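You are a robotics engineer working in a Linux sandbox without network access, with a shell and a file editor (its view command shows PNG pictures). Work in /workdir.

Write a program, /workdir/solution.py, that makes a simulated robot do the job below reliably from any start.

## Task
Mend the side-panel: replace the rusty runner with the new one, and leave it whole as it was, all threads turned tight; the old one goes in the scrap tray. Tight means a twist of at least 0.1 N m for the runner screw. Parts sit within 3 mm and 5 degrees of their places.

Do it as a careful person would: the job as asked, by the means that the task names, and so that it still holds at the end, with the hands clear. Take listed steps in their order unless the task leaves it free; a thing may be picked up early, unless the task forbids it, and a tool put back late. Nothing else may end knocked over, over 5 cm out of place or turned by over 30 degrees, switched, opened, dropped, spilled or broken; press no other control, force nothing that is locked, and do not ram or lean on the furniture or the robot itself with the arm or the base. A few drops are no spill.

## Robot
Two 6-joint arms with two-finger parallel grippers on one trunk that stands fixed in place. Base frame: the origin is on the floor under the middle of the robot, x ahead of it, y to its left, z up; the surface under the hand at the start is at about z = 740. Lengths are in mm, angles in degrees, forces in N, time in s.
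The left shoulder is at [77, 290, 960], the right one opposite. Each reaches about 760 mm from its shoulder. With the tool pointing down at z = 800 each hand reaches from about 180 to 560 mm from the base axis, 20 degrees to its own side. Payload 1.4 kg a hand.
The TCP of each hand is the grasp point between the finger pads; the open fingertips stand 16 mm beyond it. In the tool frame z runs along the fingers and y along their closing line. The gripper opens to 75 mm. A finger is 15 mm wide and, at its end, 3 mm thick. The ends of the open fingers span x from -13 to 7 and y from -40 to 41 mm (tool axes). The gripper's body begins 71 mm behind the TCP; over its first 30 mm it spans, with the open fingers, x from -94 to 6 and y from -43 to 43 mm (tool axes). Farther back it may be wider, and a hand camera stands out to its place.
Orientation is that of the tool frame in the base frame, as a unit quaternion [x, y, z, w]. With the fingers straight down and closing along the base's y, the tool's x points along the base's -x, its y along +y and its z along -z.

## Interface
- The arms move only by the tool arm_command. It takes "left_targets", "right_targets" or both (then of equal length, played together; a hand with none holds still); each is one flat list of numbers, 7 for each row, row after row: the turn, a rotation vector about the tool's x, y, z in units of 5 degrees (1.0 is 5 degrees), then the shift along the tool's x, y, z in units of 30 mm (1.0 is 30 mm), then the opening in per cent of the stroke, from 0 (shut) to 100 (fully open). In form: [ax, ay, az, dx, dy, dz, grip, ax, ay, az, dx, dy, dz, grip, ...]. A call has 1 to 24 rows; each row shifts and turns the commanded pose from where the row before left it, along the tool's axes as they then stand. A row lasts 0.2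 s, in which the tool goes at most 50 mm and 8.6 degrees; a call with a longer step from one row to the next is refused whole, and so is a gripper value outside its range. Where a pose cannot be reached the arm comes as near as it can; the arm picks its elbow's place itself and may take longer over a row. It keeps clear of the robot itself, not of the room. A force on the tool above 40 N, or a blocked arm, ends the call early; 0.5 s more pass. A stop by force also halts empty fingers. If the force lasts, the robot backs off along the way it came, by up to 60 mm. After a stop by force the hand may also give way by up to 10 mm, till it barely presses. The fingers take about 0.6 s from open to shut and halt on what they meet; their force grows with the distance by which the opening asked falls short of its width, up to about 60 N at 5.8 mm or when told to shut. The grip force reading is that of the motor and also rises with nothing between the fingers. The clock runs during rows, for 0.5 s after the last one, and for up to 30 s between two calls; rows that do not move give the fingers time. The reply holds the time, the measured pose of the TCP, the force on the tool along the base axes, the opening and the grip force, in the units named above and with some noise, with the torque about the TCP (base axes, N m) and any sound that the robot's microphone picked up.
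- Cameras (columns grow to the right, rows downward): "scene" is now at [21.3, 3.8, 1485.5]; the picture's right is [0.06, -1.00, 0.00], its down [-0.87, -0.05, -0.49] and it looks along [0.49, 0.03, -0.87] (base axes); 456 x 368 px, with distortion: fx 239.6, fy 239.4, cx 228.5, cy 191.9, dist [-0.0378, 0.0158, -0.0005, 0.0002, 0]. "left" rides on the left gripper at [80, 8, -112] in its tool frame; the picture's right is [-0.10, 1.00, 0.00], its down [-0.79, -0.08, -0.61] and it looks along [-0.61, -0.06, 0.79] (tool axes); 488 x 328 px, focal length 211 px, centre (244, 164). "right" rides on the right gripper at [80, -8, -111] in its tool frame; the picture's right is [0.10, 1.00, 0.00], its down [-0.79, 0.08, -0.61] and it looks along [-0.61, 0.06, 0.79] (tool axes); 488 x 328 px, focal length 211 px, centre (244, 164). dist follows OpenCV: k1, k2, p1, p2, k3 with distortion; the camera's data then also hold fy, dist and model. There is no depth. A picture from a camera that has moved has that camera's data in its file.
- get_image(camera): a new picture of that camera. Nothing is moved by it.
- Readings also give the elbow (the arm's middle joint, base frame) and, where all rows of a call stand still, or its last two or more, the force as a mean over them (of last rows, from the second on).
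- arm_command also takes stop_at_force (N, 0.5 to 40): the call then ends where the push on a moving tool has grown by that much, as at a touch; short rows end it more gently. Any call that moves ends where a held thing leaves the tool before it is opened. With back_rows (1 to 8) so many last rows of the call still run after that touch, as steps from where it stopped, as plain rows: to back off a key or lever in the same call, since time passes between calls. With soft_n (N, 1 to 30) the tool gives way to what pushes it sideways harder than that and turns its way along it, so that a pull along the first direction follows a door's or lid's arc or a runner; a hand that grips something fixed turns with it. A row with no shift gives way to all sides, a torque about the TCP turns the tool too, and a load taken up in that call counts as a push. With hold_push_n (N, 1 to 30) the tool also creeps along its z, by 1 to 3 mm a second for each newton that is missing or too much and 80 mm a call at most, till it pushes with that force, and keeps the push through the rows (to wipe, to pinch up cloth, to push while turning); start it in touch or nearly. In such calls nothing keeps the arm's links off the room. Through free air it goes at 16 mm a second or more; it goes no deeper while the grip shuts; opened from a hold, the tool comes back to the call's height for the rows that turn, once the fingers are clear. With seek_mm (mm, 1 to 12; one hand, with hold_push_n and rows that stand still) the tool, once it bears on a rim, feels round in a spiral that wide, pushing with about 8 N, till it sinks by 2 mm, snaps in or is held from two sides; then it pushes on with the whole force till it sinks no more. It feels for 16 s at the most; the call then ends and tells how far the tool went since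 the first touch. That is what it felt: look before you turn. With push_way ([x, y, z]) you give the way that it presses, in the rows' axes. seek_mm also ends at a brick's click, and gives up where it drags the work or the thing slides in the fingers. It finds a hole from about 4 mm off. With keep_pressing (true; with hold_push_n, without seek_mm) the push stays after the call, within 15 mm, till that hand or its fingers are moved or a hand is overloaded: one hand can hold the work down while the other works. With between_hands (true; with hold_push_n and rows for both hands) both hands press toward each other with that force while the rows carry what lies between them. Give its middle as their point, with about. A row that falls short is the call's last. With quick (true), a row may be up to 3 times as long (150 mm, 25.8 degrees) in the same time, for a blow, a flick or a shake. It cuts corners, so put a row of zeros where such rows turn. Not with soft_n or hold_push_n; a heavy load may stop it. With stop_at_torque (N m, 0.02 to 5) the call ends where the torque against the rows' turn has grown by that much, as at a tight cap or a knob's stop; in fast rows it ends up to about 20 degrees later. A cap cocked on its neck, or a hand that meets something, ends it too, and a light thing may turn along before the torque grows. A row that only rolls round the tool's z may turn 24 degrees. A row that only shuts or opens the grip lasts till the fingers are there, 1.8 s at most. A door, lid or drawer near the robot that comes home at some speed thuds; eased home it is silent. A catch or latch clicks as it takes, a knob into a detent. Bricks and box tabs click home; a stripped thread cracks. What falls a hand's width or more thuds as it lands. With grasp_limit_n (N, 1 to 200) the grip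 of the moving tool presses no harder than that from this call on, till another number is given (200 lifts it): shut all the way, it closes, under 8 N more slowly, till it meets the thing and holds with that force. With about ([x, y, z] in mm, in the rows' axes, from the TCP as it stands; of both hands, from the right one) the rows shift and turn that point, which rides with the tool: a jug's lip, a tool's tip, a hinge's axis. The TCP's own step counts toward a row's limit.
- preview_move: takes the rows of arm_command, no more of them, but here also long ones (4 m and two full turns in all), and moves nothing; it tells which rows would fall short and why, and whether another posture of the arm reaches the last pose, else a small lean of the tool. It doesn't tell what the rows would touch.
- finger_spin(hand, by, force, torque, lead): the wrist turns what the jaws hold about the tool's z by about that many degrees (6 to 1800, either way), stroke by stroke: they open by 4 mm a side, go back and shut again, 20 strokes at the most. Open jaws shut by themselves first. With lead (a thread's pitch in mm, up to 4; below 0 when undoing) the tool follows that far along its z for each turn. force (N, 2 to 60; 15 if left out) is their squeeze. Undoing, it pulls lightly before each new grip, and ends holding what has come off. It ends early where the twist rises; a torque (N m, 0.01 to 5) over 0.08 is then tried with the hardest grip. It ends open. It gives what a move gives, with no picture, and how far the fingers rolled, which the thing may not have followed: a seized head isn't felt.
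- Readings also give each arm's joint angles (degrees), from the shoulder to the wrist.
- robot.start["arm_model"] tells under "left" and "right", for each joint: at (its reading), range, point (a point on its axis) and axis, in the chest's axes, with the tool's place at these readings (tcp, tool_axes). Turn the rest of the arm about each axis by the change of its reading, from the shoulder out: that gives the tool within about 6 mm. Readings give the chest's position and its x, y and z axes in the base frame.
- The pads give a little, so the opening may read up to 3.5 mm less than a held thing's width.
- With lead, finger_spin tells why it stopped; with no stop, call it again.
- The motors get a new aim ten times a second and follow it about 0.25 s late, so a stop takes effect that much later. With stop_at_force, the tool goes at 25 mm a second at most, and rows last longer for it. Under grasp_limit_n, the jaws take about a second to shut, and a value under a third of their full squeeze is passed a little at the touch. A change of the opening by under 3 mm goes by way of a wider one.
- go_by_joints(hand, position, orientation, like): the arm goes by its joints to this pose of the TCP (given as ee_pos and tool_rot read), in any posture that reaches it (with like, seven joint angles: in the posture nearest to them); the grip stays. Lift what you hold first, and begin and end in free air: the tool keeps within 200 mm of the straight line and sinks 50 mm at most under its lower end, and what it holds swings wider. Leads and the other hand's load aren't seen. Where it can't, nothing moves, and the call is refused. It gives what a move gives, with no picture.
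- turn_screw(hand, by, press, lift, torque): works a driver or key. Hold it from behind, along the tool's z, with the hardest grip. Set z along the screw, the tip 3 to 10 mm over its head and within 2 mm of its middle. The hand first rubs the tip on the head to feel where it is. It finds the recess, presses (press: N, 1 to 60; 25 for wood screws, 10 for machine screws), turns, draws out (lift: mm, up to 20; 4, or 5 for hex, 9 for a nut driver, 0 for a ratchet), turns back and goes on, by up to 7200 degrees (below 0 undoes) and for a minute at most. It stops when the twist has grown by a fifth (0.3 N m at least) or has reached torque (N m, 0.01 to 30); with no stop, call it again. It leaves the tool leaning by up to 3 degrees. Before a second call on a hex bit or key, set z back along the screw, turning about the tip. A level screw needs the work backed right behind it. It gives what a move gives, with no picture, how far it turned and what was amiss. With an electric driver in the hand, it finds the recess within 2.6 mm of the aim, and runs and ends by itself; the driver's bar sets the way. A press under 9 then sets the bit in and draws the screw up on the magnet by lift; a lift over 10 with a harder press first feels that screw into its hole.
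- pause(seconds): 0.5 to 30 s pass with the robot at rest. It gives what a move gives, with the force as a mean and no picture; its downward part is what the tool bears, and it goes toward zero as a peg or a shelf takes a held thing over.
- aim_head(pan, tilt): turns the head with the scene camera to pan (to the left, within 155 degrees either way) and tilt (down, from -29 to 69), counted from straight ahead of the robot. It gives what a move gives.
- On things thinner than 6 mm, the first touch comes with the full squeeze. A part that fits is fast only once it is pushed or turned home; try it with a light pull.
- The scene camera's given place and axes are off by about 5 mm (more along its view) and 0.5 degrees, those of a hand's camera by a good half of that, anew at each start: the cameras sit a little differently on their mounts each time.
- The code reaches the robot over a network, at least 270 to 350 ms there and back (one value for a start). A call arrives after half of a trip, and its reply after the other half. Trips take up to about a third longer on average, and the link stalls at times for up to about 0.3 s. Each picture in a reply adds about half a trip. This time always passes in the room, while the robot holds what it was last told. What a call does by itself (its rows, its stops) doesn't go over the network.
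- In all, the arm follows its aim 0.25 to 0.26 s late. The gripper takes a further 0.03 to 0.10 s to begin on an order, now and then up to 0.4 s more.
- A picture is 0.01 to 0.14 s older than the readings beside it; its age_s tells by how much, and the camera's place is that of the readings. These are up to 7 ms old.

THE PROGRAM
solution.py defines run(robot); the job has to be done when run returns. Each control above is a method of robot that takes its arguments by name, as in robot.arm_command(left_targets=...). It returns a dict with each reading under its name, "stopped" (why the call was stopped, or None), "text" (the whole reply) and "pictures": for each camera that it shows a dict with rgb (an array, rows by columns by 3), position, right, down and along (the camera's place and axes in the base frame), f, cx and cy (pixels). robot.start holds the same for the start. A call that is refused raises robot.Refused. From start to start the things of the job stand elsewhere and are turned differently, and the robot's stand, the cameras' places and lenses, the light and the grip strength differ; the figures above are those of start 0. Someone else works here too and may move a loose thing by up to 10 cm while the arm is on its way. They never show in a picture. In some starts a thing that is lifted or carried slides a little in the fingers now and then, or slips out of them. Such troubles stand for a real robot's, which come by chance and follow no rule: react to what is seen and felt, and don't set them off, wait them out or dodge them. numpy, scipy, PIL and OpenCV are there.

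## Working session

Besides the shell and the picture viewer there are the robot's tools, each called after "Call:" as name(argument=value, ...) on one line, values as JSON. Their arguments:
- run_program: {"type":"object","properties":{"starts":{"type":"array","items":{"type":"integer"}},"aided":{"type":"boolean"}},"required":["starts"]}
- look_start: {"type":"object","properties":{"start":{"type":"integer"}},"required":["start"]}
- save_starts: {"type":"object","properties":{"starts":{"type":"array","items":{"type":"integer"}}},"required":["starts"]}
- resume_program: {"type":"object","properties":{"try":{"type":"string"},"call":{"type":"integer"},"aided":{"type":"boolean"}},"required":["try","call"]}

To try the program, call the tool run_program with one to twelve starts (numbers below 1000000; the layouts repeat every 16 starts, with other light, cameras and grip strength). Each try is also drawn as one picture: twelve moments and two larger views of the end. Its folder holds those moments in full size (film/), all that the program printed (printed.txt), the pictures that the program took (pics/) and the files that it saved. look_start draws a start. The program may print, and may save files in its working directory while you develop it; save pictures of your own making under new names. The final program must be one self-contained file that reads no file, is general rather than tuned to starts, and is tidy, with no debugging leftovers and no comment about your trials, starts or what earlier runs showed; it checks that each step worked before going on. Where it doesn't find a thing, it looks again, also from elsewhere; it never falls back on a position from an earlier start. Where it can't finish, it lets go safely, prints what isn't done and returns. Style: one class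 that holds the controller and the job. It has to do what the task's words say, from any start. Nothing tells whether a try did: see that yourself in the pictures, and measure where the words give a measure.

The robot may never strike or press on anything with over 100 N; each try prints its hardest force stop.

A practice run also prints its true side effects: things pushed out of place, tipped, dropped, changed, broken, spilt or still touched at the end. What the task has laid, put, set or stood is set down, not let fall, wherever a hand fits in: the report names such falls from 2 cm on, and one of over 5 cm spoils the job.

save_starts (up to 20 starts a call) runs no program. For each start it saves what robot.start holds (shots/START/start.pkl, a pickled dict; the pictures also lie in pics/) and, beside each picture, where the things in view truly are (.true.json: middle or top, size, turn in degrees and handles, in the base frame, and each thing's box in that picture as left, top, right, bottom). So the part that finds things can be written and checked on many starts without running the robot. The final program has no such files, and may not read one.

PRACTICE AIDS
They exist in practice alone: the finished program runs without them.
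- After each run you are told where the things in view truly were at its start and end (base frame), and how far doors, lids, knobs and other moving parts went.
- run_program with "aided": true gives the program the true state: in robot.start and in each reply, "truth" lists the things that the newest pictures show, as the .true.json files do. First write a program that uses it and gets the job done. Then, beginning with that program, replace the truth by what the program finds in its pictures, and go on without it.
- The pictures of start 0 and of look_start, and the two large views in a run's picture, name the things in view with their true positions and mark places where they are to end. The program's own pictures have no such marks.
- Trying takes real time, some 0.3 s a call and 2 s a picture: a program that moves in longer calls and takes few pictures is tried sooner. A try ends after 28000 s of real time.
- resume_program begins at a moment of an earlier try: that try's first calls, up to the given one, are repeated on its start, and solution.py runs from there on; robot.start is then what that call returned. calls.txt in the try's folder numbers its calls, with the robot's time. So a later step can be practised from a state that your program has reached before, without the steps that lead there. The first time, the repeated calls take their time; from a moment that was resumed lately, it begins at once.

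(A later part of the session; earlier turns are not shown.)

```bash
cd /workdir; cat src/c_vision.py src/d_move.py src/e_find.py
```

```text
    # ------------------------------------------------------------------ pictures

    @staticmethod
    def project(view, camera, points):
        seen = (np.asarray(points, float) - camera[:3, 3]) @ camera[:3, :3]
        return seen[..., :2] / np.maximum(seen[..., 2:], 1) * view["f"] + view["centre"]

    @staticmethod
    def sample(image, pixels):
        pixels = np.float32(pixels - 0.5)
        return cv2.remap(image, pixels[..., 0], pixels[..., 1], cv2.INTER_LINEAR)

    @staticmethod
    def slopes(view, blur):
        """Slopes of brightness and warmth, scaled so that a step reads about its height."""
        if blur not in view["slopes"]:
            free = np.float32(~view["mask"])[..., None]
            looks = cv2.GaussianBlur(view["looks"] * free, (0, 0), blur)
            looks /= cv2.GaussianBlur(free, (0, 0), blur)[..., None] + 1e-4
            both = [cv2.Sobel(looks, cv2.CV_32F, k, 1 - k, ksize=1) for k in (1, 0)]
            inner = cv2.erode(free, np.ones((3, 3)), borderValue=0)[..., None]
            view["slopes"][blur] = np.dstack(both) * inner * np.float32(1.25 * np.hypot(blur, 0.9))
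        return view["slopes"][blur]

    @staticmethod
    def cast(body, eye, targets):
        """Where rays first meet a body (1 is at the target), and how it looks there."""
        rays = targets - eye + 1e-9
        low, high = ((body["boxes"][:, None, k:k + 3] - eye) / rays for k in (0, 3))
        enter = np.minimum(low, high)
        reach = np.where((enter.max(2) < np.maximum(low, high).min(2)) & (enter.max(2) > 0), enter.max(2), np.inf)
        first, each = reach.argmin(0), np.arange(len(rays))
        looks = body["boxes"][first, 6:] - np.outer(enter[first, each].argmax(1) < 2, (0.45, 0))
        reach = reach[first, each]
        return reach, np.where(np.isfinite(reach)[:, None], looks, body["ground"])

    def edges(self, view, body, camera):
        """The edge points that should show, their normals in the picture and their contrast."""
        eye, points, along = camera[:3, 3], body["points"], body["along"]
        depth = (points - eye) @ camera[:3, 2]
        across = np.cross(along, points - eye)
        across *= (1.2 * depth / view["f"] / np.linalg.norm(across, axis=1))[:, None]
        sides = np.array([self.cast(body, eye, points + across * side)[1] for side in (1, -1)])
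        sides = np.nan_to_num(np.where(np.isnan(sides) & (sides[::-1] > -0.8), sides[::-1], sides))
        contrast = sides[0] - sides[1]
        contrast = np.where(body["contrast"].any(1)[:, None], body["contrast"], contrast)
        size = np.linalg.norm(contrast, axis=1)
        keep = (size > 0.2) & (depth > 30) & ((1 - self.cast(body, eye, points)[0]) * depth < 0.3)
        points, along, across = points[keep], along[keep], across[keep]
        pixels = self.project(view, camera, points)
        normals = (self.project(view, camera, points + along) - pixels) @ [[0, 1], [-1, 0]]
        normals *= np.sign(((self.project(view, camera, points + across) - pixels) * normals).sum(1))[:, None]
        normals /= np.linalg.norm(normals, axis=1)[:, None] + 1e-9
        return points, normals, contrast[keep] / size[keep, None]

    @staticmethod
    def strength(slopes, normals, contrast, either):
        """From 0 to 1: how well the slopes agree with an edge of this direction and contrast."""
        dx, dy = (slopes[..., k] * contrast[..., 0] + slopes[..., k + 1] * contrast[..., 1] for k in (0, 2))
        step = dx * normals[..., 0] + dy * normals[..., 1]
        step = np.abs(step) if either else step
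        return step, np.maximum(step - np.abs(dx * normals[..., 1] - dy * normals[..., 0]), 0)

    def pixel_rates(self, view, camera, points, normals):
        """Pixels that each edge point moves along its normal for each unit of a nudge of the camera."""
        seen = (points - camera[:3, 3]) @ camera[:3, :3]
        depth = seen[:, 2:]
        rate = np.c_[normals / depth, -(normals * seen[:, :2]).sum(1)[:, None] / depth ** 2] @ camera[:3, :3].T
        return -view["f"] * np.c_[rate, np.radians(np.cross(points, rate))]

    def in_sight(self, view, pixels):
        return self.sample(view["clear"], pixels[None])[0] > 0.99

    def search(self, view, body, camera, spread, count=500):
        """Coarse to fine random search for the nudges of the camera under which the body fits best."""
        points, normals, contrast = self.edges(view, body, camera)
        values, axes = np.linalg.eigh(spread)
        root = axes * np.sqrt(np.maximum(values, 0))
        near = np.all(np.abs(self.project(view, camera, points) - view["centre"]) < view["centre"] + 20, axis=1)
        if near.sum() < 20:
            return [np.zeros(6)]
        pick = self.random.permutation(np.flatnonzero(near))[:300]
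        points, normals, contrast = points[pick], normals[pick], contrast[pick]
        width = np.sqrt(((self.pixel_rates(view, camera, points, normals) @ root) ** 2).sum(1).mean())
        best, scale = np.zeros((1, 6)), 1.4
        while True:
            tries = np.r_[best, best[self.random.integers(len(best), size=count)]
                          + scale * self.random.normal(size=(count, 6))]
            steps = tries @ root.T
            turns = Rotation.from_rotvec(steps[:, 3:], degrees=True).as_matrix()
            pixels = self.project(view, camera, (points - steps[:, None, :3]) @ turns)
            blur = 2.0 ** np.clip(round(np.log2(width * scale / 3)), 0, 3)
            fit = self.strength(self.sample(self.slopes(view, blur), pixels), normals, contrast, body["either"])[1]
            score = (fit / (fit + 0.15)).sum(1) - 0.5 * (tries ** 2).sum(1)
            best = tries[np.argsort(-score)[:25]]
            if width * scale < 1.2:
                return best[[0, 3, 12]] @ root.T
            scale *= 0.68

    def refine(self, view, body, camera, spread, step):
        """Draws the edges onto the picture: the nudge, its spread, and the points that fit and show."""
        slopes, know = self.slopes(view, 0.7), np.linalg.inv(spread + 1e-6 * np.eye(6))
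        for reach in (3.5, 2.5, 2, 1.5, 1.5):
            moved = nudge(step) @ camera
            points, normals, contrast = self.edges(view, body, moved)
            pixels = self.project(view, moved, points)
            shown = self.in_sight(view, pixels) if len(points) else np.zeros(0, bool)
            if shown.sum() < 15:
                return step, spread, 0.0, 1
            points, normals, contrast, pixels = (a[shown] for a in (points, normals, contrast, pixels))
            offsets, each = np.arange(-reach - 1, reach + 1.1, 0.5), np.arange(len(points))
            rise, fit = self.strength(self.sample(slopes, pixels[:, None] + offsets[:, None] * normals[:, None]),
                                      normals[:, None], contrast[:, None], body["either"])
            peak = (rise[:, 2:-2] >= rise[:, 1:-3]) & (rise[:, 2:-2] > rise[:, 3:-1])
            fit = peak * (fit / (fit + 0.08))[:, 2:-2]
            at = (fit * np.exp(-(offsets[2:-2] / reach) ** 2)).argmax(1)
            around = at[:, None] + np.arange(5)
            hump = np.maximum(rise[each[:, None], around] - 0.6 * rise[each, at + 2][:, None], 0) + 1e-9
            miss, fit = (hump * offsets[around]).sum(1) / hump.sum(1), fit[each, at]
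            rates, change = self.pixel_rates(view, moved, points, normals), np.zeros(6)
            for _ in range(4):
                left = miss - rates @ change
                weight = 1.5 * fit ** 2 / (1 + (left / (0.3 * reach + 0.2)) ** 2) ** 2
                sure = rates.T @ (rates * weight[:, None]) + know
                change = np.linalg.solve(sure, rates.T @ (weight * miss) - know @ step)
            step = apart(nudge(change) @ nudge(step))
        return step, np.linalg.inv(sure), (fit * np.exp(-(left / 0.9) ** 2)).sum(), len(points)

    def fit(self, view, body, camera, spread):
        """Fits a body, from a camera pose in the body's frame that is known within this spread."""
        fits = [self.refine(view, body, camera, spread, step) for step in self.search(view, body, camera, spread)]
        return max(fits, key=lambda found: found[2])

    def locate(self, view, body, guess, spread):
        """A body's pose in the jig's frame from a guess at it, or None if it isn't seen there."""
        camera = inv(guess) @ view["camera"]
        step, _, good, shown = self.fit(view, body, camera, spread)
        self.fit_score = good, shown
        return view["camera"] @ inv(nudge(step) @ camera) if good > max(20, 0.35 * shown) else None

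    def prepare(self, picture):
        rgb = picture["rgb"]
        if "dist" in picture:
            lens = np.array([[picture["f"], 0, picture["cx"] - 0.5], [0, picture["fy"], picture["cy"] - 0.5], [0, 0, 1]])
            plain = lens.copy()
            plain[1, 1] = picture["f"]
            rgb = cv2.undistort(rgb, lens, np.asarray(picture["dist"], float), None, plain)
        colour = np.float32(rgb) + 25
        axes = Rotation.from_matrix(np.array([picture[k] for k in ("right", "down", "along")], float).T)
        view = {"rgb": rgb, "f": picture["f"], "centre": np.array([picture["cx"], picture["cy"]]),
                "looks": np.dstack([np.log(colour.mean(2)), np.log(colour[..., 0] / colour[..., 2])]),
                "given": frame(axes.as_matrix(), picture["position"])}
        return self.masked(view, [])

    def masked(self, view, solids, margin=4):
        """The view less the outlines of these solids, each a set of corners in the camera's frame."""
        mask = np.uint8(view.get("mask", np.zeros(view["rgb"].shape[:2])))
        for corners in solids:
            if corners[:, 2].min() < 10:
                continue
            outline = cv2.convexHull(np.int32(self.project(view, np.eye(4), corners)))
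            cv2.fillConvexPoly(mask, outline, 1)
            cv2.polylines(mask, [outline], True, 1, 2 * margin + 1)
        clear = cv2.erode(np.float32(mask == 0), np.ones((7, 7)), borderValue=0)
        return {**view, "mask": mask > 0, "clear": clear, "slopes": {}}

    @staticmethod
    def hand_solids(gap):
        """The fingers and the gripper's body, in the tool's frame."""
        def slab(x0, x1, inner, thick, z, side):
            return [(x, side * y, z) for x in (x0, x1) for y in (inner, inner + thick)]
        solids = [slab(-75, 8, -52, 104, -60, 1) + slab(-75, 8, -52, 104, -100, 1)]
        for side in (-1, 1):
            middle = slab(-28, 9, gap / 2, 9, -12, side)
            solids += [slab(-5, 7, gap / 2, 3, 17, side) + middle, middle + slab(-80, 11, gap / 2, 25, -58, side)]
        return solids

    # ------------------------------------------------------------------ moving

    def call(self, name, **arguments):
        reply = getattr(self.robot, name)(**arguments)
        self.now.update(reply)
        return reply

    def look(self, hand):
        return self.take_in(hand, self.call("get_image", camera=hand)["pictures"][hand])

    def send(self, hand, path, **options):
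        """Plays one row for each (pose as read, opening in mm); longer steps are split. Tells why it stopped."""
        rows, aim, scale = [], self.aim[hand], 3 if options.get("quick") else 1
        for pose, gap in path:
            step = apart(inv(aim) @ pose)
            count = int(np.ceil(max(np.linalg.norm(step[:3]) / 48, np.linalg.norm(step[3:]) / 8.4, 1e-3) / scale))
            for k in range(count):
                shift = spin(-step[3:] * k / count) @ step[:3] / count
                rows.append([*step[3:] / count / 5, *shift / 30, min(100.0, gap / 0.75)])
            aim = pose
        self.aim[hand], self.grip[hand] = path[-1]
        for first in range(0, len(rows), 24):
            numbers = [float(number) for row in rows[first:first + 24] for number in row]
            stopped = self.call("arm_command", **{hand + "_targets": numbers}, **options)["stopped"]
            if stopped:
                self.aim[hand] = self.reading(hand)
                return stopped
        return None

    def follow(self, hand, poses, gap=None, lag=0, **options):
        """Sets the grip, then plays a row for each pose in the jig's frame, allowing for a lag of the joints."""
        angles, path = self.joints(hand), [] if gap is None else [(self.aim[hand], gap)]
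        for pose in poses:
            angles = self.angles_for(hand, pose, angles)[0]
            path.append((self.forward(hand, angles - lag)[0], self.grip[hand] if gap is None else gap))
        return self.send(hand, path, **options)

    def squeeze(self, hand, gap):
        return self.send(hand, [(self.aim[hand], gap)])

    def bearing(self, hand, place):
        """The direction from the shoulder to a place in the jig's frame."""
        x, y, _ = place - carry(inv(self.jig(self.state)), self.chain[hand]["point"][0])
        return np.degrees(np.arctan2(y, x))

    def posture(self, hand, pose):
        """Joint angles for a pose, and how many degrees they keep from where the arm is not to be trusted."""
        side, bearing = (1 if hand == "right" else -1), self.bearing(hand, pose[:3, 3])
        guess = np.array([side * (bearing + self.state[3]), 30, 80, 50, 90, side * wrap(bearing - yaw_of(pose) - 180)])
        angles, miss = self.angles_for(hand, pose, guess)
        low, high = self.chain[hand]["range"].T
        return angles, min(*(angles - low - 4), *(high - angles - 4), angles[2] - 42) - miss

    def room(self, pose, balls):
        """How far balls (x, y, z, radius) that ride with a pose keep from the electric driver and its block."""
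        if self.driver is None:
            return np.inf
        points = carry(pose, balls[:, :3])
        width = np.where(points[:, 2] - balls[:, 3] < 75, 65, 25)
        return (np.linalg.norm(points[:, :2] - self.driver, axis=1) - balls[:, 3] - width).min()

    def ease(self, hand, poses):
        """The least margin, of the joints in degrees or of the hand from the driver in mm, at these poses."""
        return min(min(self.posture(hand, pose)[1], self.room(pose, HAND_BALLS)) for pose in poses)

    def route(self, hand, angles, poses):
        """Joint angles, a row apart, that lead evenly from these angles through the poses."""
        steps = []
        for pose in poses:
            goal = self.posture(hand, pose)[0]
            way = [self.forward(hand, between)[0] for between in np.linspace(angles, goal, 7)]
            moves = np.array([apart(inv(one) @ other) for one, other in zip(way, way[1:])])
            rows = 6 * max(np.linalg.norm(moves[:, :3], axis=1).max() / 46, np.linalg.norm(moves[:, 3:], axis=1).max() / 8)
            steps += list(np.linspace(angles, goal, int(rows) + 2)[1:])
            angles = goal
        return steps

    def travel(self, hand, poses, gap=None):
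        gap = self.grip[hand] if gap is None else gap
        steps = self.route(hand, self.joints(hand), poses)
        if self.send(hand, [(self.forward(hand, angles)[0], gap) for angles in steps]):
            raise Failed(f"the {hand} arm was stopped on its way")

    def lifted(self, hand, height=CRUISE):
        """The tool's pose straight above where it is, with the fingertips at least this high."""
        pose = self.tool(hand)
        return raised(pose, max(0, height - carry(pose, CORNER)[2]))

    def park(self, hand):
        side = 1 if hand == "left" else -1
        rest = inv(self.jig(self.state)) @ frame(pointing(25 * side, 10), (230, 420 * side, TABLE_Z + 220))
        if np.linalg.norm(self.tool(hand)[:3, 3] - rest[:3, 3]) > 60:
            self.travel(hand, [self.lifted(hand, 110), rest])

    def go_over(self, hand, pose, gap=None):
        """Clears the other arm away and brings this one to cruising height over a pose."""
        self.park(HANDS[hand == "left"])
        over = raised(pose, max(0, CRUISE - carry(pose, CORNER)[2]))
        far = np.linalg.norm(over[:2, 3] - self.tool(hand)[:2, 3]) > 220
        self.travel(hand, [self.lifted(hand)] + [raised(over, 30)] * int(far) + [over], gap)

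    def approach(self, hand, pose):
        """Comes down to a pose with each joint turning its own way, so that friction always leaves the same lag."""
        goal = self.angles_for(hand, pose, self.joints(hand))[0]
        rise = self.angles_for(hand, raised(pose, 30), goal)[0] - goal
        upward = np.where(self.forward(hand, goal)[1][2] < -1, -1, 1)
        swing = np.where(np.abs(rise) > 0.4, np.sign(rise), upward) * np.maximum(2.8 - np.abs(rise), 0)
        way = [(0, 22), (0.5, 34), (1, 36), (1, 34), (0.5, 28), (0, 19), (0, 11), (0, 5), (0, 0)]
        steps = [self.angles_for(hand, raised(pose, height), goal)[0] + share * swing for share, height in way]
        self.send(hand, [(self.forward(hand, angles - self.lag[hand])[0], self.grip[hand]) for angles in steps])
        if self.force(hand)[2] < 4:
            self.lag[hand] = self.joints(hand) - self.inverse(hand, self.aim[hand], self.joints(hand))[0]
        else:
            self.lag[hand] = self.lag[hand] - rise / 6
        self.say("   lag", self.lag[hand], rise, apart(inv(pose) @ self.tool(hand)))

    def settle(self, hand, pose, points, tolerance, tries=5):
        """Hovers until these points of the tool are where this pose has them; tells by how much they miss."""
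        for _ in range(tries):
            self.approach(hand, pose)
            miss = np.linalg.norm((carry(self.tool(hand), points) - carry(pose, points)) * (1, 1, 0.4), axis=-1).max()
            if miss < tolerance:
                break
        self.say("  settled", _ + 1, round(miss, 2))
        return miss

    def sink(self, hand, pose, depth, **options):
        """Goes on slowly downward from a pose that was settled at."""
        depths = np.linspace(0, depth, int(np.ceil(abs(depth) / 4)) + 1)[1:]
        return self.follow(hand, [raised(pose, -down) for down in depths], lag=self.lag[hand], **options)

    # ------------------------------------------------------------------ finding things

    def top_view(self, view, camera, height, yaw):
        """Cues from 0 to 1 on a level plane, in axes turned by yaw: rows run along x and columns along y."""
        pixels = self.project(view, inv(flat(0, 0, height, yaw)) @ camera, GRID)
        colour = np.log(np.float32(self.sample(view["rgb"], pixels)) + 25)
        table = np.median(colour[70:-70:3, 70:-70:3], axis=(0, 1))
        red, green, blue = np.moveaxis(colour - table, 2, 0)
        light = cv2.GaussianBlur((red + green + blue) / 3, (0, 0), 0.6)
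        across, along = np.abs(np.gradient(light))
        edge = np.maximum(across - along, 0)
        cues = {"warm": (red - blue) / 0.4, "red": (2 * red - 3 * green + blue) / 0.5 - 0.4, "dark": -light / 0.6,
                "light": light / 0.3 - 1, "blue": (blue - red) / 0.5 - 1, "edge": edge / (edge + 0.04)}
        return {name: np.float32(np.clip(cue, 0, 1)) for name, cue in cues.items()}

    def on_grid(self, mask, places):
        return self.sample(np.float32(mask), (places[..., 1::-1] - GRID[0, 0, :2]) / 4 + 0.5)

    def spot(self, view, camera, height, stencil, allowed, turn):
        """The level pose at which a stencil matches best, of those with their middle allowed, and its score."""
        axis, parts, best = np.arange(-248, 249, 4), [{} for _ in stencil], (None, -1)
        for kernels, terms in zip(parts, stencil):
            for cue, x0, x1, y0, y1, weight in terms:
                patch = np.outer((axis >= x0) & (axis <= x1), (axis >= y0) & (axis <= y1))
                kernels[cue] = kernels.get(cue, 0) + np.float32(patch * weight / patch.sum())
        for yaw in range(0, turn, 4):
            cues, places = self.top_view(view, camera, height, yaw), carry(flat(0, 0, 0, yaw), GRID)
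            score = self.on_grid(allowed, places)
            for kernels in parts:
                score *= np.maximum(sum(cv2.filter2D(cues[cue], -1, kernel) for cue, kernel in kernels.items()), 0)
            at = np.unravel_index(score.argmax(), score.shape)
            if score[at] > best[1]:
                best = flat(*places[at], yaw), score[at]
        return best

    def table_top(self, view, camera):
        """The part of the grid that is near and on the table: the plain ground round the jig, with its gaps filled."""
        cues = self.top_view(view, camera, 0, 0)
        labels = cv2.connectedComponents(np.uint8((cues["warm"] < 0.2) & (cues["dark"] < 0.6)), connectivity=4)[1]
        ground = labels == 1 + np.bincount(labels[115:-115, 90:-90].ravel())[1:].argmax()
        self.bare = np.float32(ground)
        table = cv2.fillConvexPoly(np.zeros(ground.shape, np.uint8), cv2.convexHull(cv2.findNonZero(np.uint8(ground))), 1)
        shoulders = carry(camera @ inv(view["given"]), [self.chain[hand]["point"][0] for hand in HANDS])
        near = np.linalg.norm(GRID[..., None, :2] - shoulders[:, :2], axis=3).min(2) < 720
        return (cv2.erode(table, np.ones((9, 9))) > 0) & near

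    def scene(self, attempt=0):
        """A picture from the head with the arms out of the way; further attempts look from a little aside."""
        for hand in HANDS:
            self.park(hand)
        if attempt:
            pan, tilt = self.head
            self.call("aim_head", pan=pan + 12 * (-1) ** attempt, tilt=min(tilt, 64))
        return self.prepare(self.call("get_image", camera="scene")["pictures"]["scene"])

    def find_jig(self, view):
        """The scene camera's pose in the jig's frame, or None."""
        camera = inv(flat(450, 0, TABLE_Z)) @ view["given"]
        pose, score = self.spot(view, camera, 20, JIG_STENCIL, np.linalg.norm(GRID, axis=2) < 350, 360)
        if score < 0.6:
            return None
        step, _, good, shown = self.fit(view, self.fixture(), inv(pose) @ camera, spread_of(6, 6, 3, 0.3, 0.3, 2))
        return nudge(step) @ inv(pose) @ camera if good > 0.4 * shown else None

    def survey(self):
        """Finds the jig, and the electric driver that stands tall beside it."""
        for attempt in range(3):
            view = self.scene(attempt)
            camera = self.find_jig(view)
            if camera is not None:
                jig = view["given"] @ inv(camera)
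                self.state[:4] = jig[0, 3], jig[1, 3], 0, yaw_of(jig)
                self.from_base = inv(jig)
                driver, score = self.spot(view, camera, 172, DRIVER_STENCIL, self.table_top(view, camera), 1)
                self.driver = driver[:2, 3] if score > 0.2 else None
                return
        raise Failed("the panel's jig was not found")

    def find(self, name, height, stencil, within, turn, least):
        """The level pose of a loose thing within this distance of the jig, as the head sees it now."""
        for attempt in range(3):
            view = self.scene(attempt)
            camera = self.from_base @ view["given"]
            allowed = self.table_top(view, camera) & (np.linalg.norm(GRID, axis=2) < within)
            pose, score = self.spot(view, camera, height, stencil, allowed, turn)
            self.say(name, score, apart(pose))
            if score > least:
                return pose
        raise Failed(f"the {name} was not found")

    def locate_runner(self, view, body, guess, spread):
        """As locate, and the runner's slots have to show dark where that pose has them."""
        pose = self.locate(view, body, guess, spread)
        if pose is None:
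            self.say("no runner", self.fit_score)
            return None
        marks = carry(pose, [[(x, y, 1.3) for x in (0, -7, 7)] for y, _ in SLOTS])
        pixels = self.project(view, view["camera"], marks)
        light = self.sample(view["looks"], pixels)[self.in_sight(view, pixels[:, 0]), :, 0]
        darker = light[:, 1:].mean(1) - light[:, 0]
        self.say("runner", "%d/%d" % self.fit_score, darker, apart(inv(guess) @ pose))
        return pose if len(darker) and darker.mean() > 0.08 else None
```

```bash
cd /workdir; cat src/f_screws.py src/g_runners.py src/h_job.py; cat dev/tail.py dev/e15.py dev/mk.sh dev/rs.sh
```

```text
    # ------------------------------------------------------------------ screws

    def pinching(self, hand, hole, lean, turn=0, out=0.0):
        """The pose with the fingertips on the surface, either side of a hole."""
        return placed(pointing(self.bearing(hand, hole) + turn, lean), pinch_point(lean, out), hole)

    def plan_turning(self, hole):
        """The hand, its lean and the half stroke that turn the screw in a hole soonest."""
        for least, half, lean in product((8, 0), (100, 85, 70, 55, 40, 25), (14, 18, 23, 28)):
            margins = {hand: self.ease(hand, [self.pinching(hand, hole, lean, turn) for turn in (-half, 0, half)])
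                       for hand in HANDS}
            if max(margins.values()) > least:
                return max(margins, key=margins.get), lean, half
        raise Failed("a screw is out of reach")

    def plan_carrying(self, holes):
        """The hand and the one lean with which it reaches all these holes; a held screw keeps its tilt."""
        plans = []
        for hand, lean in product(HANDS, range(14, 42, 3)):
            poses = [raised(self.pinching(hand, hole, lean), height) for hole in holes for height in (0, 45)]
            plans.append((min(self.ease(hand, poses), 14) - lean / 5, hand, lean))
        return max(plans)[1:]

    def straddle(self, hand, pose, point, height=0):
        """Brings the open fingers down on either side of a screw, onto the surface or to a height over it."""
        if np.linalg.norm(apart(inv(pose) @ self.tool(hand))) > 25:
            self.go_over(hand, pose, 20)
        self.approach(hand, raised(pose, 22))
        self.look(hand)
        self.settle(hand, raised(pose, 13), point, 1.2)
        self.sink(hand, raised(pose, 13), 13 - height if height else 16)

    def has_screw(self, hand):
        return 8.2 < self.gap(hand) < 11.5

    def turn_screw(self, hole, way, turns):
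        """Turns a screw with the fingertips, out (way 1) or in (-1), by so many turns or until it is tight."""
        hand, lean, half = self.plan_turning(hole)
        self.say("turning", hand, lean, half)
        turned, fix, ready, misses = 0.0, np.zeros(3), False, 0
        while turned < turns * 360:
            out = self.screws[hole]
            point, first = pinch_point(lean, out), self.pinching(hand, hole, lean, -way * half, out)
            if not ready:
                self.straddle(hand, first, point)
            angle = min(2 * half, turns * 360 - turned + 15)
            stroke = [raised(self.pinching(hand, hole, lean, way * (turn - half), out), -6)
                      for turn in np.linspace(0, angle, int(angle / 25) + 2)]
            before = self.tool(hand)
            watch = {"stop_at_torque": 0.2} if way < 0 else {}
            stopped = self.follow(hand, stroke[1:], 0, quick=True, **watch)
            done = wrap(way * yaw_of(self.tool(hand) @ inv(before)) - half) + half
            twist = -way * self.now[hand + "_wrist_torque"][2]
            ready = self.has_screw(hand)
            if ready:
                turned += done
                self.screws[hole] = float(np.clip(out + way * done / 360, 0, TURNS))
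            else:
                misses += 1
            self.say("stroke", round(turned), twist, self.gap(hand), self.ft(hand)[0], self.screws_true(hole))
            if way < 0 and ready and stopped and self.screws[hole] < 0.25:
                for torque in (0.15, 0.2, 0.25, 0.3, 0.4, 1):
                    self.follow(hand, [], 20)
                    self.straddle(hand, self.pinching(hand, hole, lean, 25), pinch_point(lean))
                    pose = self.tool(hand)
                    self.follow(hand, [raised(self.pinching(hand, hole, lean, turn), -6) for turn in range(20, -40, -5)], 0, stop_at_torque=torque)
                    self.say("  more", torque, self.gap(hand), self.ft(hand)[1], yaw_of(self.tool(hand) @ inv(pose)), self.screws_true(hole))
                break
            if misses > 5:
                raise Failed("the fingers keep losing a screw's head")
            if turned >= turns * 360:
                break
            back = stroke[:max(1, round(done / angle * (len(stroke) - 1)))][::-1]
            stopped = self.follow(hand, [flat(*fix * (k + 1) / len(back)) @ pose for k, pose in enumerate(back)], 20, quick=True)
            miss = carry(self.tool(hand), point) - hole
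            fix[:2] -= 0.3 * miss[:2]
            along = miss @ flat(0, 0, 0, yaw_of(first))[:3, 0]
            ready = ready and not stopped and miss[2] < 1.2 + self.screws[hole] / 2 and abs(along) < 4.5
            self.say("   back", miss, round(along, 1), fix, ready)
        self.squeeze(hand, 20)

    def take_screw(self, hand, lean, hole):
        """Draws a loose screw out of its hole; gives the pose of its tip in the tool's frame, or None if it holds."""
        out = self.screws[hole]
        for _ in range(3):
            self.straddle(hand, self.pinching(hand, hole, lean, 0, 2), pinch_point(lean, 2), out - 2)
            self.squeeze(hand, 0)
            if self.has_screw(hand):
                break
            self.squeeze(hand, 20)
        else:
            raise Failed("a screw could not be gripped")
        self.look(hand)
        pose = self.tool(hand)
        self.say("pinch", carry(pose, pinch_point(lean, 2)) - hole, self.gap(hand), self.ft(hand)[0], self.screws_true(hole))
        self.follow(hand, [raised(pose, height) for height in (5, 10, 15, 20, 25)])
        self.say("pulled", self.tool(hand)[2, 3] - pose[2, 3], self.gap(hand), self.ft(hand)[0], self.screws_true(hole))
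        if self.tool(hand)[2, 3] - pose[2, 3] < 6 and self.force(hand)[2] < -3.5:
            self.follow(hand, [raised(pose, height) for height in (20, 15, 10, 5, 0, -4)])
            self.squeeze(hand, 20)
            return None
        self.follow(hand, [raised(pose, height) for height in (30, 36)])
        self.say("lifted", self.gap(hand), self.ft(hand)[0], self.screws_true(hole))
        if not self.has_screw(hand):
            raise Failed("a screw did not stay in the fingers")
        del self.screws[hole]
        return inv(pose) @ flat(hole[0], hole[1], hole[2] + out - SHANK, self.bearing(hand, hole))

    def put_screw(self, hand, tip, hole):
        """Feels the held screw into a hole and lets it go there."""
        pose, point = flat(*hole, self.bearing(hand, hole)) @ inv(tip), tip[:3, 3]
        self.go_over(hand, pose)
        self.approach(hand, raised(pose, 16))
        self.look(hand)
        self.approach(hand, raised(pose, 5))
        self.look(hand)
        for attempt in range(19):
            angle, radius = 2.4 * attempt, 0.55 * np.sqrt(attempt)
            hover = flat(radius * np.cos(angle), radius * np.sin(angle), 5) @ pose
            if np.linalg.norm((carry(self.tool(hand), point) - carry(hover, point))[:2]) > 0.4 or attempt:
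                self.settle(hand, hover, point, 0.5, 3)
            before = carry(self.tool(hand), point) - hole
            self.sink(hand, hover, 15)
            after = carry(self.tool(hand), point) - hole
            self.say("peck", attempt, before, after, self.gap(hand), self.ft(hand)[0], self.screws_true(hole))
            if not self.has_screw(hand):
                raise Failed("a screw slipped out of the fingers")
            if after[2] < -2.8:
                break
        else:
            raise Failed("a screw did not find its hole")
        self.follow(hand, [], 20)
        self.screws[hole] = TURNS if hole in PANEL_HOLES else PROUD
        self.follow(hand, [raised(self.tool(hand), height) for height in (10, 25)])
        self.say("let go", self.screws_true(hole), self.true("runner"))

    def move_screw(self, source, target):
        hand, lean = self.plan_carrying([source, target])
        self.say("move", hand, lean)
        for _ in range(7):
            tip = self.take_screw(hand, lean, source)
            if tip is not None:
                return self.put_screw(hand, tip, target)
            self.turn_screw(source, 1, 1)
        raise Failed("a screw does not come out")

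    # ------------------------------------------------------------------ runners

    def plan_grip(self, pose, goals):
        """The hand, its pose in the runner's frame and the goal that suit best, of (cost, pose) goals."""
        plans = []
        for hand, way, offset, lean in product(HANDS, (-90, 90), (-45, -20, 0, 20, 45), (10, 18, 26, 34)):
            grip = placed(pointing(way, lean), CORNER, (0, offset, 0))
            margin = self.ease(hand, [raised(pose, height) @ grip for height in (0, 60)])
            if margin < -3:
                continue
            fingers = np.abs(carry(pose, [(x, offset + y, 0) for x in (-36, 36) for y in (-12, 12)]))
            free = np.maximum(fingers[:, 0] - 85, fingers[:, 1] - 172).min() if pose[2, 3] < 10 else 10
            for cost, goal in goals:
                least = min(margin, free, self.ease(hand, [raised(goal, height) @ grip for height in (0, 45)]))
                plans.append((min(least, 8) + 4 * min(least - 3, 0) - cost - abs(offset) / 20 - lean / 15, hand, grip, goal))
        if not plans:
            raise Failed("a runner is out of reach")
        self.say("plan", max(plans, key=lambda plan: plan[0])[:2])
        return max(plans, key=lambda plan: plan[0])[1:]

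    def sweep(self, hand, start, goal):
        """Tool poses that take the held runner level from one pose to another, clear of the driver."""
        grip, balls = inv(self.held[hand]), np.array([(0, y, 0, 25) for y in range(-110, 111, 55)])

        def azimuth(pose):
            bearing = self.bearing(hand, (pose @ grip)[:3, 3])
            return bearing + wrap(yaw_of(pose @ grip) + 180 - bearing)

        first = np.array([*start[:2, 3], yaw_of(start)])
        last = np.array([*goal[:2, 3], yaw_of(start) + azimuth(goal) - azimuth(start)])
        plans = []
        for share, turned, back in product((0.5, 0.1, 0.9), (0.5, 0.1, 0.9), (0, 50, 100)):
            via = first + (last - first) * (share, share, turned) - (back, 0, 0)
            way = [flat(x, y, CRUISE, yaw) for x, y, yaw in (*np.linspace(first, via, 4), *np.linspace(via, last, 4)[1:])]
            margin = min(self.ease(hand, [pose @ grip for pose in way]) + 15, *(self.room(pose, balls) for pose in way))
            plans.append((min(margin, 20) - back / 50 - abs(share - turned), way))
        self.say("sweep", max(plans, key=lambda plan: plan[0])[0])
        return [pose @ grip for pose in max(plans, key=lambda plan: plan[0])[1]]

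    def take_runner(self, hand, body, pose, grip):
        """Grips a runner across its walls, a little above its underside; tells where it lay, or None if it isn't there."""
        self.go_over(hand, pose @ grip, 64)
        pose = self.locate_runner(self.look(hand), body, pose, spread_of(6, 6, 1.5, 0.6, 0.6, 3))
        if pose is None:
            return None
        self.approach(hand, raised(pose @ grip, 24))
        pose = self.locate_runner(self.look(hand), body, pose, spread_of(2, 2, 1, 0.4, 0.4, 1))
        if pose is None:
            return None
        self.settle(hand, raised(pose @ grip, 19), CORNER, 1.5)
        self.sink(hand, raised(pose @ grip, 19), 14)
        self.say("landed", apart(inv(pose) @ self.tool(hand) @ inv(grip)), self.ft(hand)[0])
        self.follow(hand, [], 0, grasp_limit_n=200)
        self.say("gripped", self.gap(hand), apart(inv(pose) @ self.tool(hand) @ inv(grip)), self.ft(hand)[0])
        if not 38 < self.gap(hand) < 50:
            self.follow(hand, [self.lifted(hand)], 64)
            return None
        self.held[hand], self.hidden = inv(self.tool(hand)) @ pose, []
        self.held[hand][1, 3] = 0
        self.follow(hand, [raised(self.tool(hand), height) for height in (6, 14, 24)])
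        return pose

    def let_go(self, hand):
        self.follow(hand, [], 60, grasp_limit_n=200)
        del self.held[hand]
        self.follow(hand, [raised(self.tool(hand), height) for height in (8, 20, 40, 60)])

    def scrap_old_runner(self):
        seat = flat(*SEAT)
        tray = raised(self.find("scrap tray", 18, TRAY_STENCIL, 520, 180, 0.3), 4)
        hand, grip, goal = self.plan_grip(seat, [(0, tray), (0, tray @ flat(0, 0, 0, 180))])
        if self.take_runner(hand, RUSTY, seat, grip) is None:
            raise Failed("the rusty runner could not be gripped")
        self.on_panel = []
        self.look(hand)
        self.say("lifted", self.gap(hand), self.true("rusty runner"))
        self.travel(hand, self.sweep(hand, seat, goal))
        self.look(hand)
        view = self.prepare(self.call("get_image", camera="scene")["pictures"]["scene"])
        again = self.spot(view, self.from_base @ view["given"], 18, TRAY_STENCIL, np.linalg.norm(GRID - tray[:3, 3], axis=2) < 150, 180)
        self.say("tray again", again[1], apart(again[0]), self.gap(hand), self.true("rusty runner"))
        pose = goal @ inv(self.held[hand])
        self.settle(hand, raised(pose, 32), carry(self.held[hand], [(0, -120, 0), (0, 120, 0)]), 3.5)
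        self.sink(hand, raised(pose, 32), 37)
        self.say("in tray", apart(self.tool(hand) @ self.held[hand]), self.ft(hand)[0], self.true("rusty runner"))
        self.let_go(hand)
        self.look(hand)
        self.say("let go", self.true("rusty runner"), self.true("scrap tray"))

    @staticmethod
    def hole_miss(pose):
        """How far a runner's holes lie from the panel's, at the most."""
        return np.linalg.norm((carry(pose, [(0, y, 0) for y in SCREW_YS]) - PANEL_HOLES)[:, :2], axis=1).max()

    def runner_at(self, hand, guess):
        """Looks for the new runner where it should lie; gives its pose or None."""
        self.hidden = runner_solids(guess)
        body = NEW_ON_PANEL if guess[2, 3] > 10 else NEW_ON_TABLE
        return self.locate_runner(self.look(hand), body, guess, spread_of(3, 3, 1, 0.3, 0.3, 1.5))

    def ease_in(self, hand):
        """Works the held runner into its pocket: tilted, so that one edge drops in and slides to a corner.

        Tells whether the pocket then holds it against a push the other way.
        """
        def holding(x, y, z, tilt):
            edge = frame(spin([0, tilt, 0]), SEAT + (x + 22.5, y, z))
            return edge @ flat(-22.5, 0) @ inv(self.held[hand])

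        def slide(*step, **options):
            way = np.linspace(at, at + step, int(np.abs(step).max() / 4) + 3)[1:]
            self.follow(hand, [holding(*station) for station in way], lag=self.lag[hand], **options)
            at[:] += step
            at[2] += np.clip(0.8 * (self.force(hand)[2] - 3.5), -1.5, 3)
            self.say("  slid", at, apart(inv(flat(*SEAT)) @ self.tool(hand) @ self.held[hand]), self.ft(hand)[0], self.true("runner"))
            return (self.tool(hand) @ self.held[hand])[:2, 3] - SEAT[:2]

        def shove(way):
            place = slide(*11 * way, 0, 0)
            for _ in range(5):
                arrived = place @ way > -0.8
                place = slide(*4.5 * way, 0, 0)
                if arrived:
                    break

        at = np.array([-3.5, 3.5, 9, 4])
        self.settle(hand, holding(*at), carry(self.held[hand], [(0, -120, 0), (0, 120, 0)]), 1.5, 3)
        slide(0, 0, -14, 0, grasp_limit_n=18)
        shove(np.array([0, -1]))
        at[1] = max(at[1], -9)
        shove(np.array([1, 0]))
        cornered = slide(0, 0, -2, -6)
        slide(-at[0], -at[1], 0, 2)
        pushed = slide(-13, 13, 0, 0)
        slide(13, -13, 5, 0)
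        return np.abs(pushed - cornered).max() < 3.5

    def lay_runner(self, hand, goal, seating):
        """Sets the held new runner down; tells whether it went into the pocket."""
        body = NEW_ON_PANEL if goal[2, 3] else NEW_ON_TABLE
        self.approach(hand, raised(goal, 18) @ inv(self.held[hand]))
        seen = self.locate_runner(self.look(hand), body, self.tool(hand) @ self.held[hand], spread_of(1, 4, 1, 1, 0.3, 0.5))
        if seen is not None:
            self.held[hand] = inv(self.tool(hand)) @ seen
        if seating:
            seating = self.ease_in(hand)
        else:
            self.approach(hand, raised(goal, 9) @ inv(self.held[hand]))
            self.sink(hand, raised(goal, 9) @ inv(self.held[hand]), 14, grasp_limit_n=18)
        self.let_go(hand)
        return seating

    def lay_bys(self):
        """Places, each with a cost, at which to change grip: askew on the panel, or on the bare table before it."""
        askew = [(15 + abs(y) / 20, flat(-40, y, RIM, yaw)) for yaw in (-20, 20) for y in (-40, 0, 40)]
        before = [flat(-145, y, 0, yaw) for yaw in (-8, 8) for y in (-240, -180, -120, -40, 40)]
        footprint = np.dstack([*np.mgrid[-32:33:8, -136:137:8], np.zeros((9, 35))])
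        return askew + [(20, pose) for pose in before if self.on_grid(self.bare, carry(pose, footprint)).mean() > 0.97]

    def seat_new_runner(self):
        """Lays the new runner over the panel's holes, by way of a lay-by where one grip can't turn it so far."""
        seat, pose = flat(*SEAT), None
        for _ in range(3):
            if pose is None:
                pose = self.find("new runner", 6, RUNNER_STENCIL, 430, 360, 0.15)
            hand, grip, goal = self.plan_grip(pose, [(0, seat)] + self.lay_bys())
            self.say("goal", apart(goal), apart(grip))
            pose = self.take_runner(hand, NEW_ON_TABLE if pose[2, 3] < 10 else NEW_ON_PANEL, pose, grip)
            if pose is None:
                continue
            self.travel(hand, self.sweep(hand, pose, goal))
            self.say("carried", self.gap(hand), self.true("runner"))
            seated = self.lay_runner(hand, goal, goal is seat)
            pose = self.runner_at(hand, goal)
            self.say("lies", seated, pose is not None and (apart(inv(seat) @ pose), self.hole_miss(pose)), self.true("runner"))
            if seated and pose is not None and self.hole_miss(pose) < 2:
                self.on_panel, self.hidden = runner_boxes(MIRROR, SEAT), []
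                return
        raise Failed("the new runner is not in its pocket")

    # ------------------------------------------------------------------ the job

    def calibrate(self, hand):
        """Shows the jig to a hand's camera from several sides."""
        hole = max(PANEL_HOLES, key=lambda hole: self.ease(hand, [self.pinching(hand, hole, 20)]))
        self.go_over(hand, raised(self.pinching(hand, hole, 20), 110), 20)
        self.look(hand)
        for turn in (-45, 45):
            self.travel(hand, [raised(self.pinching(hand, hole, 25, turn), 55)])
            self.look(hand)

    def begin(self):
        for hand in HANDS:
            if not self.find_mount(hand, self.robot.start["pictures"][hand]):
                self.say("NO MOUNT", hand)
        self.survey()
        for hand in HANDS:
            self.calibrate(hand)

import pickle, time
np.set_printoptions(precision=2,suppress=True,linewidth=200)
class Dev(Mender):
    def __init__(s,robot):
        s.log=[('start',robot.start)]; s.out=open('out.txt','w'); s.n=0; s.truth={}; s.views=[]; s.t0=time.time()
        Mender.__init__(s,robot); s.note(robot.start); s.p0=s.truth.get('oak side-panel',{}).get('centre',[0,0])[:2]
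    def note(s,r):
        for t in r.get('truth') or []:
            if 'centre' in t: s.truth[t['name']]=t
    def call(s,name,**k):
        s.n+=1; r=Mender.call(s,name,**k); s.log.append((name,r)); s.note(r)
        if r.get('stopped'): s.say('STOPPED',r['stopped'][:110])
        for l in r.get('text','').splitlines():
            if 'sound' in l.lower() or 'heard' in l.lower(): s.say('SOUND',l[:150])
        return r
    def say(s,*a): print(f"#{s.n} t={s.now['time_s']:.0f}",*a,file=s.out,flush=True)
    def take_in(s,h,*a,**k):
        v=Mender.take_in(s,h,*a,**k); s.views.append(dict(state=s.state.copy(),n=s.n,hand=h,camera=v['camera'],tool=s.tool(h),score=v['score'],rgb=v['rgb'],gap=s.gap(h)))
        if s.loud or not v['found'] or v['score'][2]: s.say('look',h[0],'%.0f/%d w%g'%v['score'],v['found'],v['step'].round(1))
        return v
    loud=False
    def screws_true(s,near=None):
        T=[((np.array(t['centre'])-[*s.p0,740]).astype(int).tolist(),int(t['yaw']),t['tilt']) for t in s.now.get('truth') or [] if t['name']=='runner screw']
        return T if near is None else [t for t in T if np.hypot(t[0][0]-near[0],t[0][1]-near[1])<20]
    def true(s,name):
        t=[t for t in s.now.get('truth') or [] if t['name']==name and 'centre' in t]
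        return t and ((np.array(t[0]['centre'])-[*s.p0,740]).astype(int).tolist(),int(t[0]['yaw']),t[0]['tilt'])
    def keep(s):
        "snapshot of the controller for a resumed run"
        pickle.dump({k:v for k,v in s.__dict__.items() if k not in('robot','log','out','views','now','t0')},open(f'keep{s.n}.pkl','wb')); s.say('KEEP')
    def load(s,f): s.__dict__.update(pickle.load(open('/workdir/runs/'+f,'rb')))
    def ft(s,h): return np.array(s.now[h+'_ft_force']),np.array(s.now[h+'_wrist_torque'])
def run(robot):
    m=Dev(robot)
    try: job(m)
    except Failed as e: print('FAILED',e); m.say('FAILED',e)
    finally: pickle.dump(m.log,open('log.pkl','wb')); pickle.dump(m.views,open('views.pkl','wb')); print('real s',round(time.time()-m.t0))
def setup(m):
    m.state[:2]=m.truth['oak side-panel']['centre'][:2]
    for h in HANDS: m.find_mount(h,m.robot.start['pictures'][h]); m.take_in(h,m.robot.start['pictures'][h])
def steps(m):
    S=[m.begin]+[lambda h=h:m.turn_screw(h,1,6.06) for h in PANEL_HOLES]
    S+=[lambda a=a,b=b:m.move_screw(a,b) for a,b in zip(PANEL_HOLES,STAND_HOLES)]
    S+=[m.scrap_old_runner,m.seat_new_runner]
    S+=[lambda k=k:m.move_screw(STAND_HOLES[k],PANEL_HOLES[k]) for k in(2,0,1)]
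    S+=[lambda k=k:m.turn_screw(PANEL_HOLES[k],-1,8) for k in(0,1,2)]
    return S+[lambda:[m.park(h) for h in HANDS]]
def job(m):
    m.stage=0
    #LOAD
    for f in steps(m)[m.stage:]:
        m.say('=== STAGE',m.stage); f(); m.stage+=1; m.keep()
#!/bin/bash
cd /workdir; cat src/[a-x]_*.py dev/tail.py dev/$1.py > solution.py; python3 -c "import ast;ast.parse(open('/workdir/solution.py').read())"
#!/bin/bash
# rs.sh run/keepN.pkl [extra code]: dev build that resumes from a snapshot
cd /workdir; dev/mk.sh e15; python3 - "$1" "$2" <<'P'
import sys
s=open('/workdir/solution.py').read().replace('#LOAD',f"m.load('{sys.argv[1]}'); {sys.argv[2] or 'pass'}"); open('/workdir/solution.py','w').write(s)
P
```

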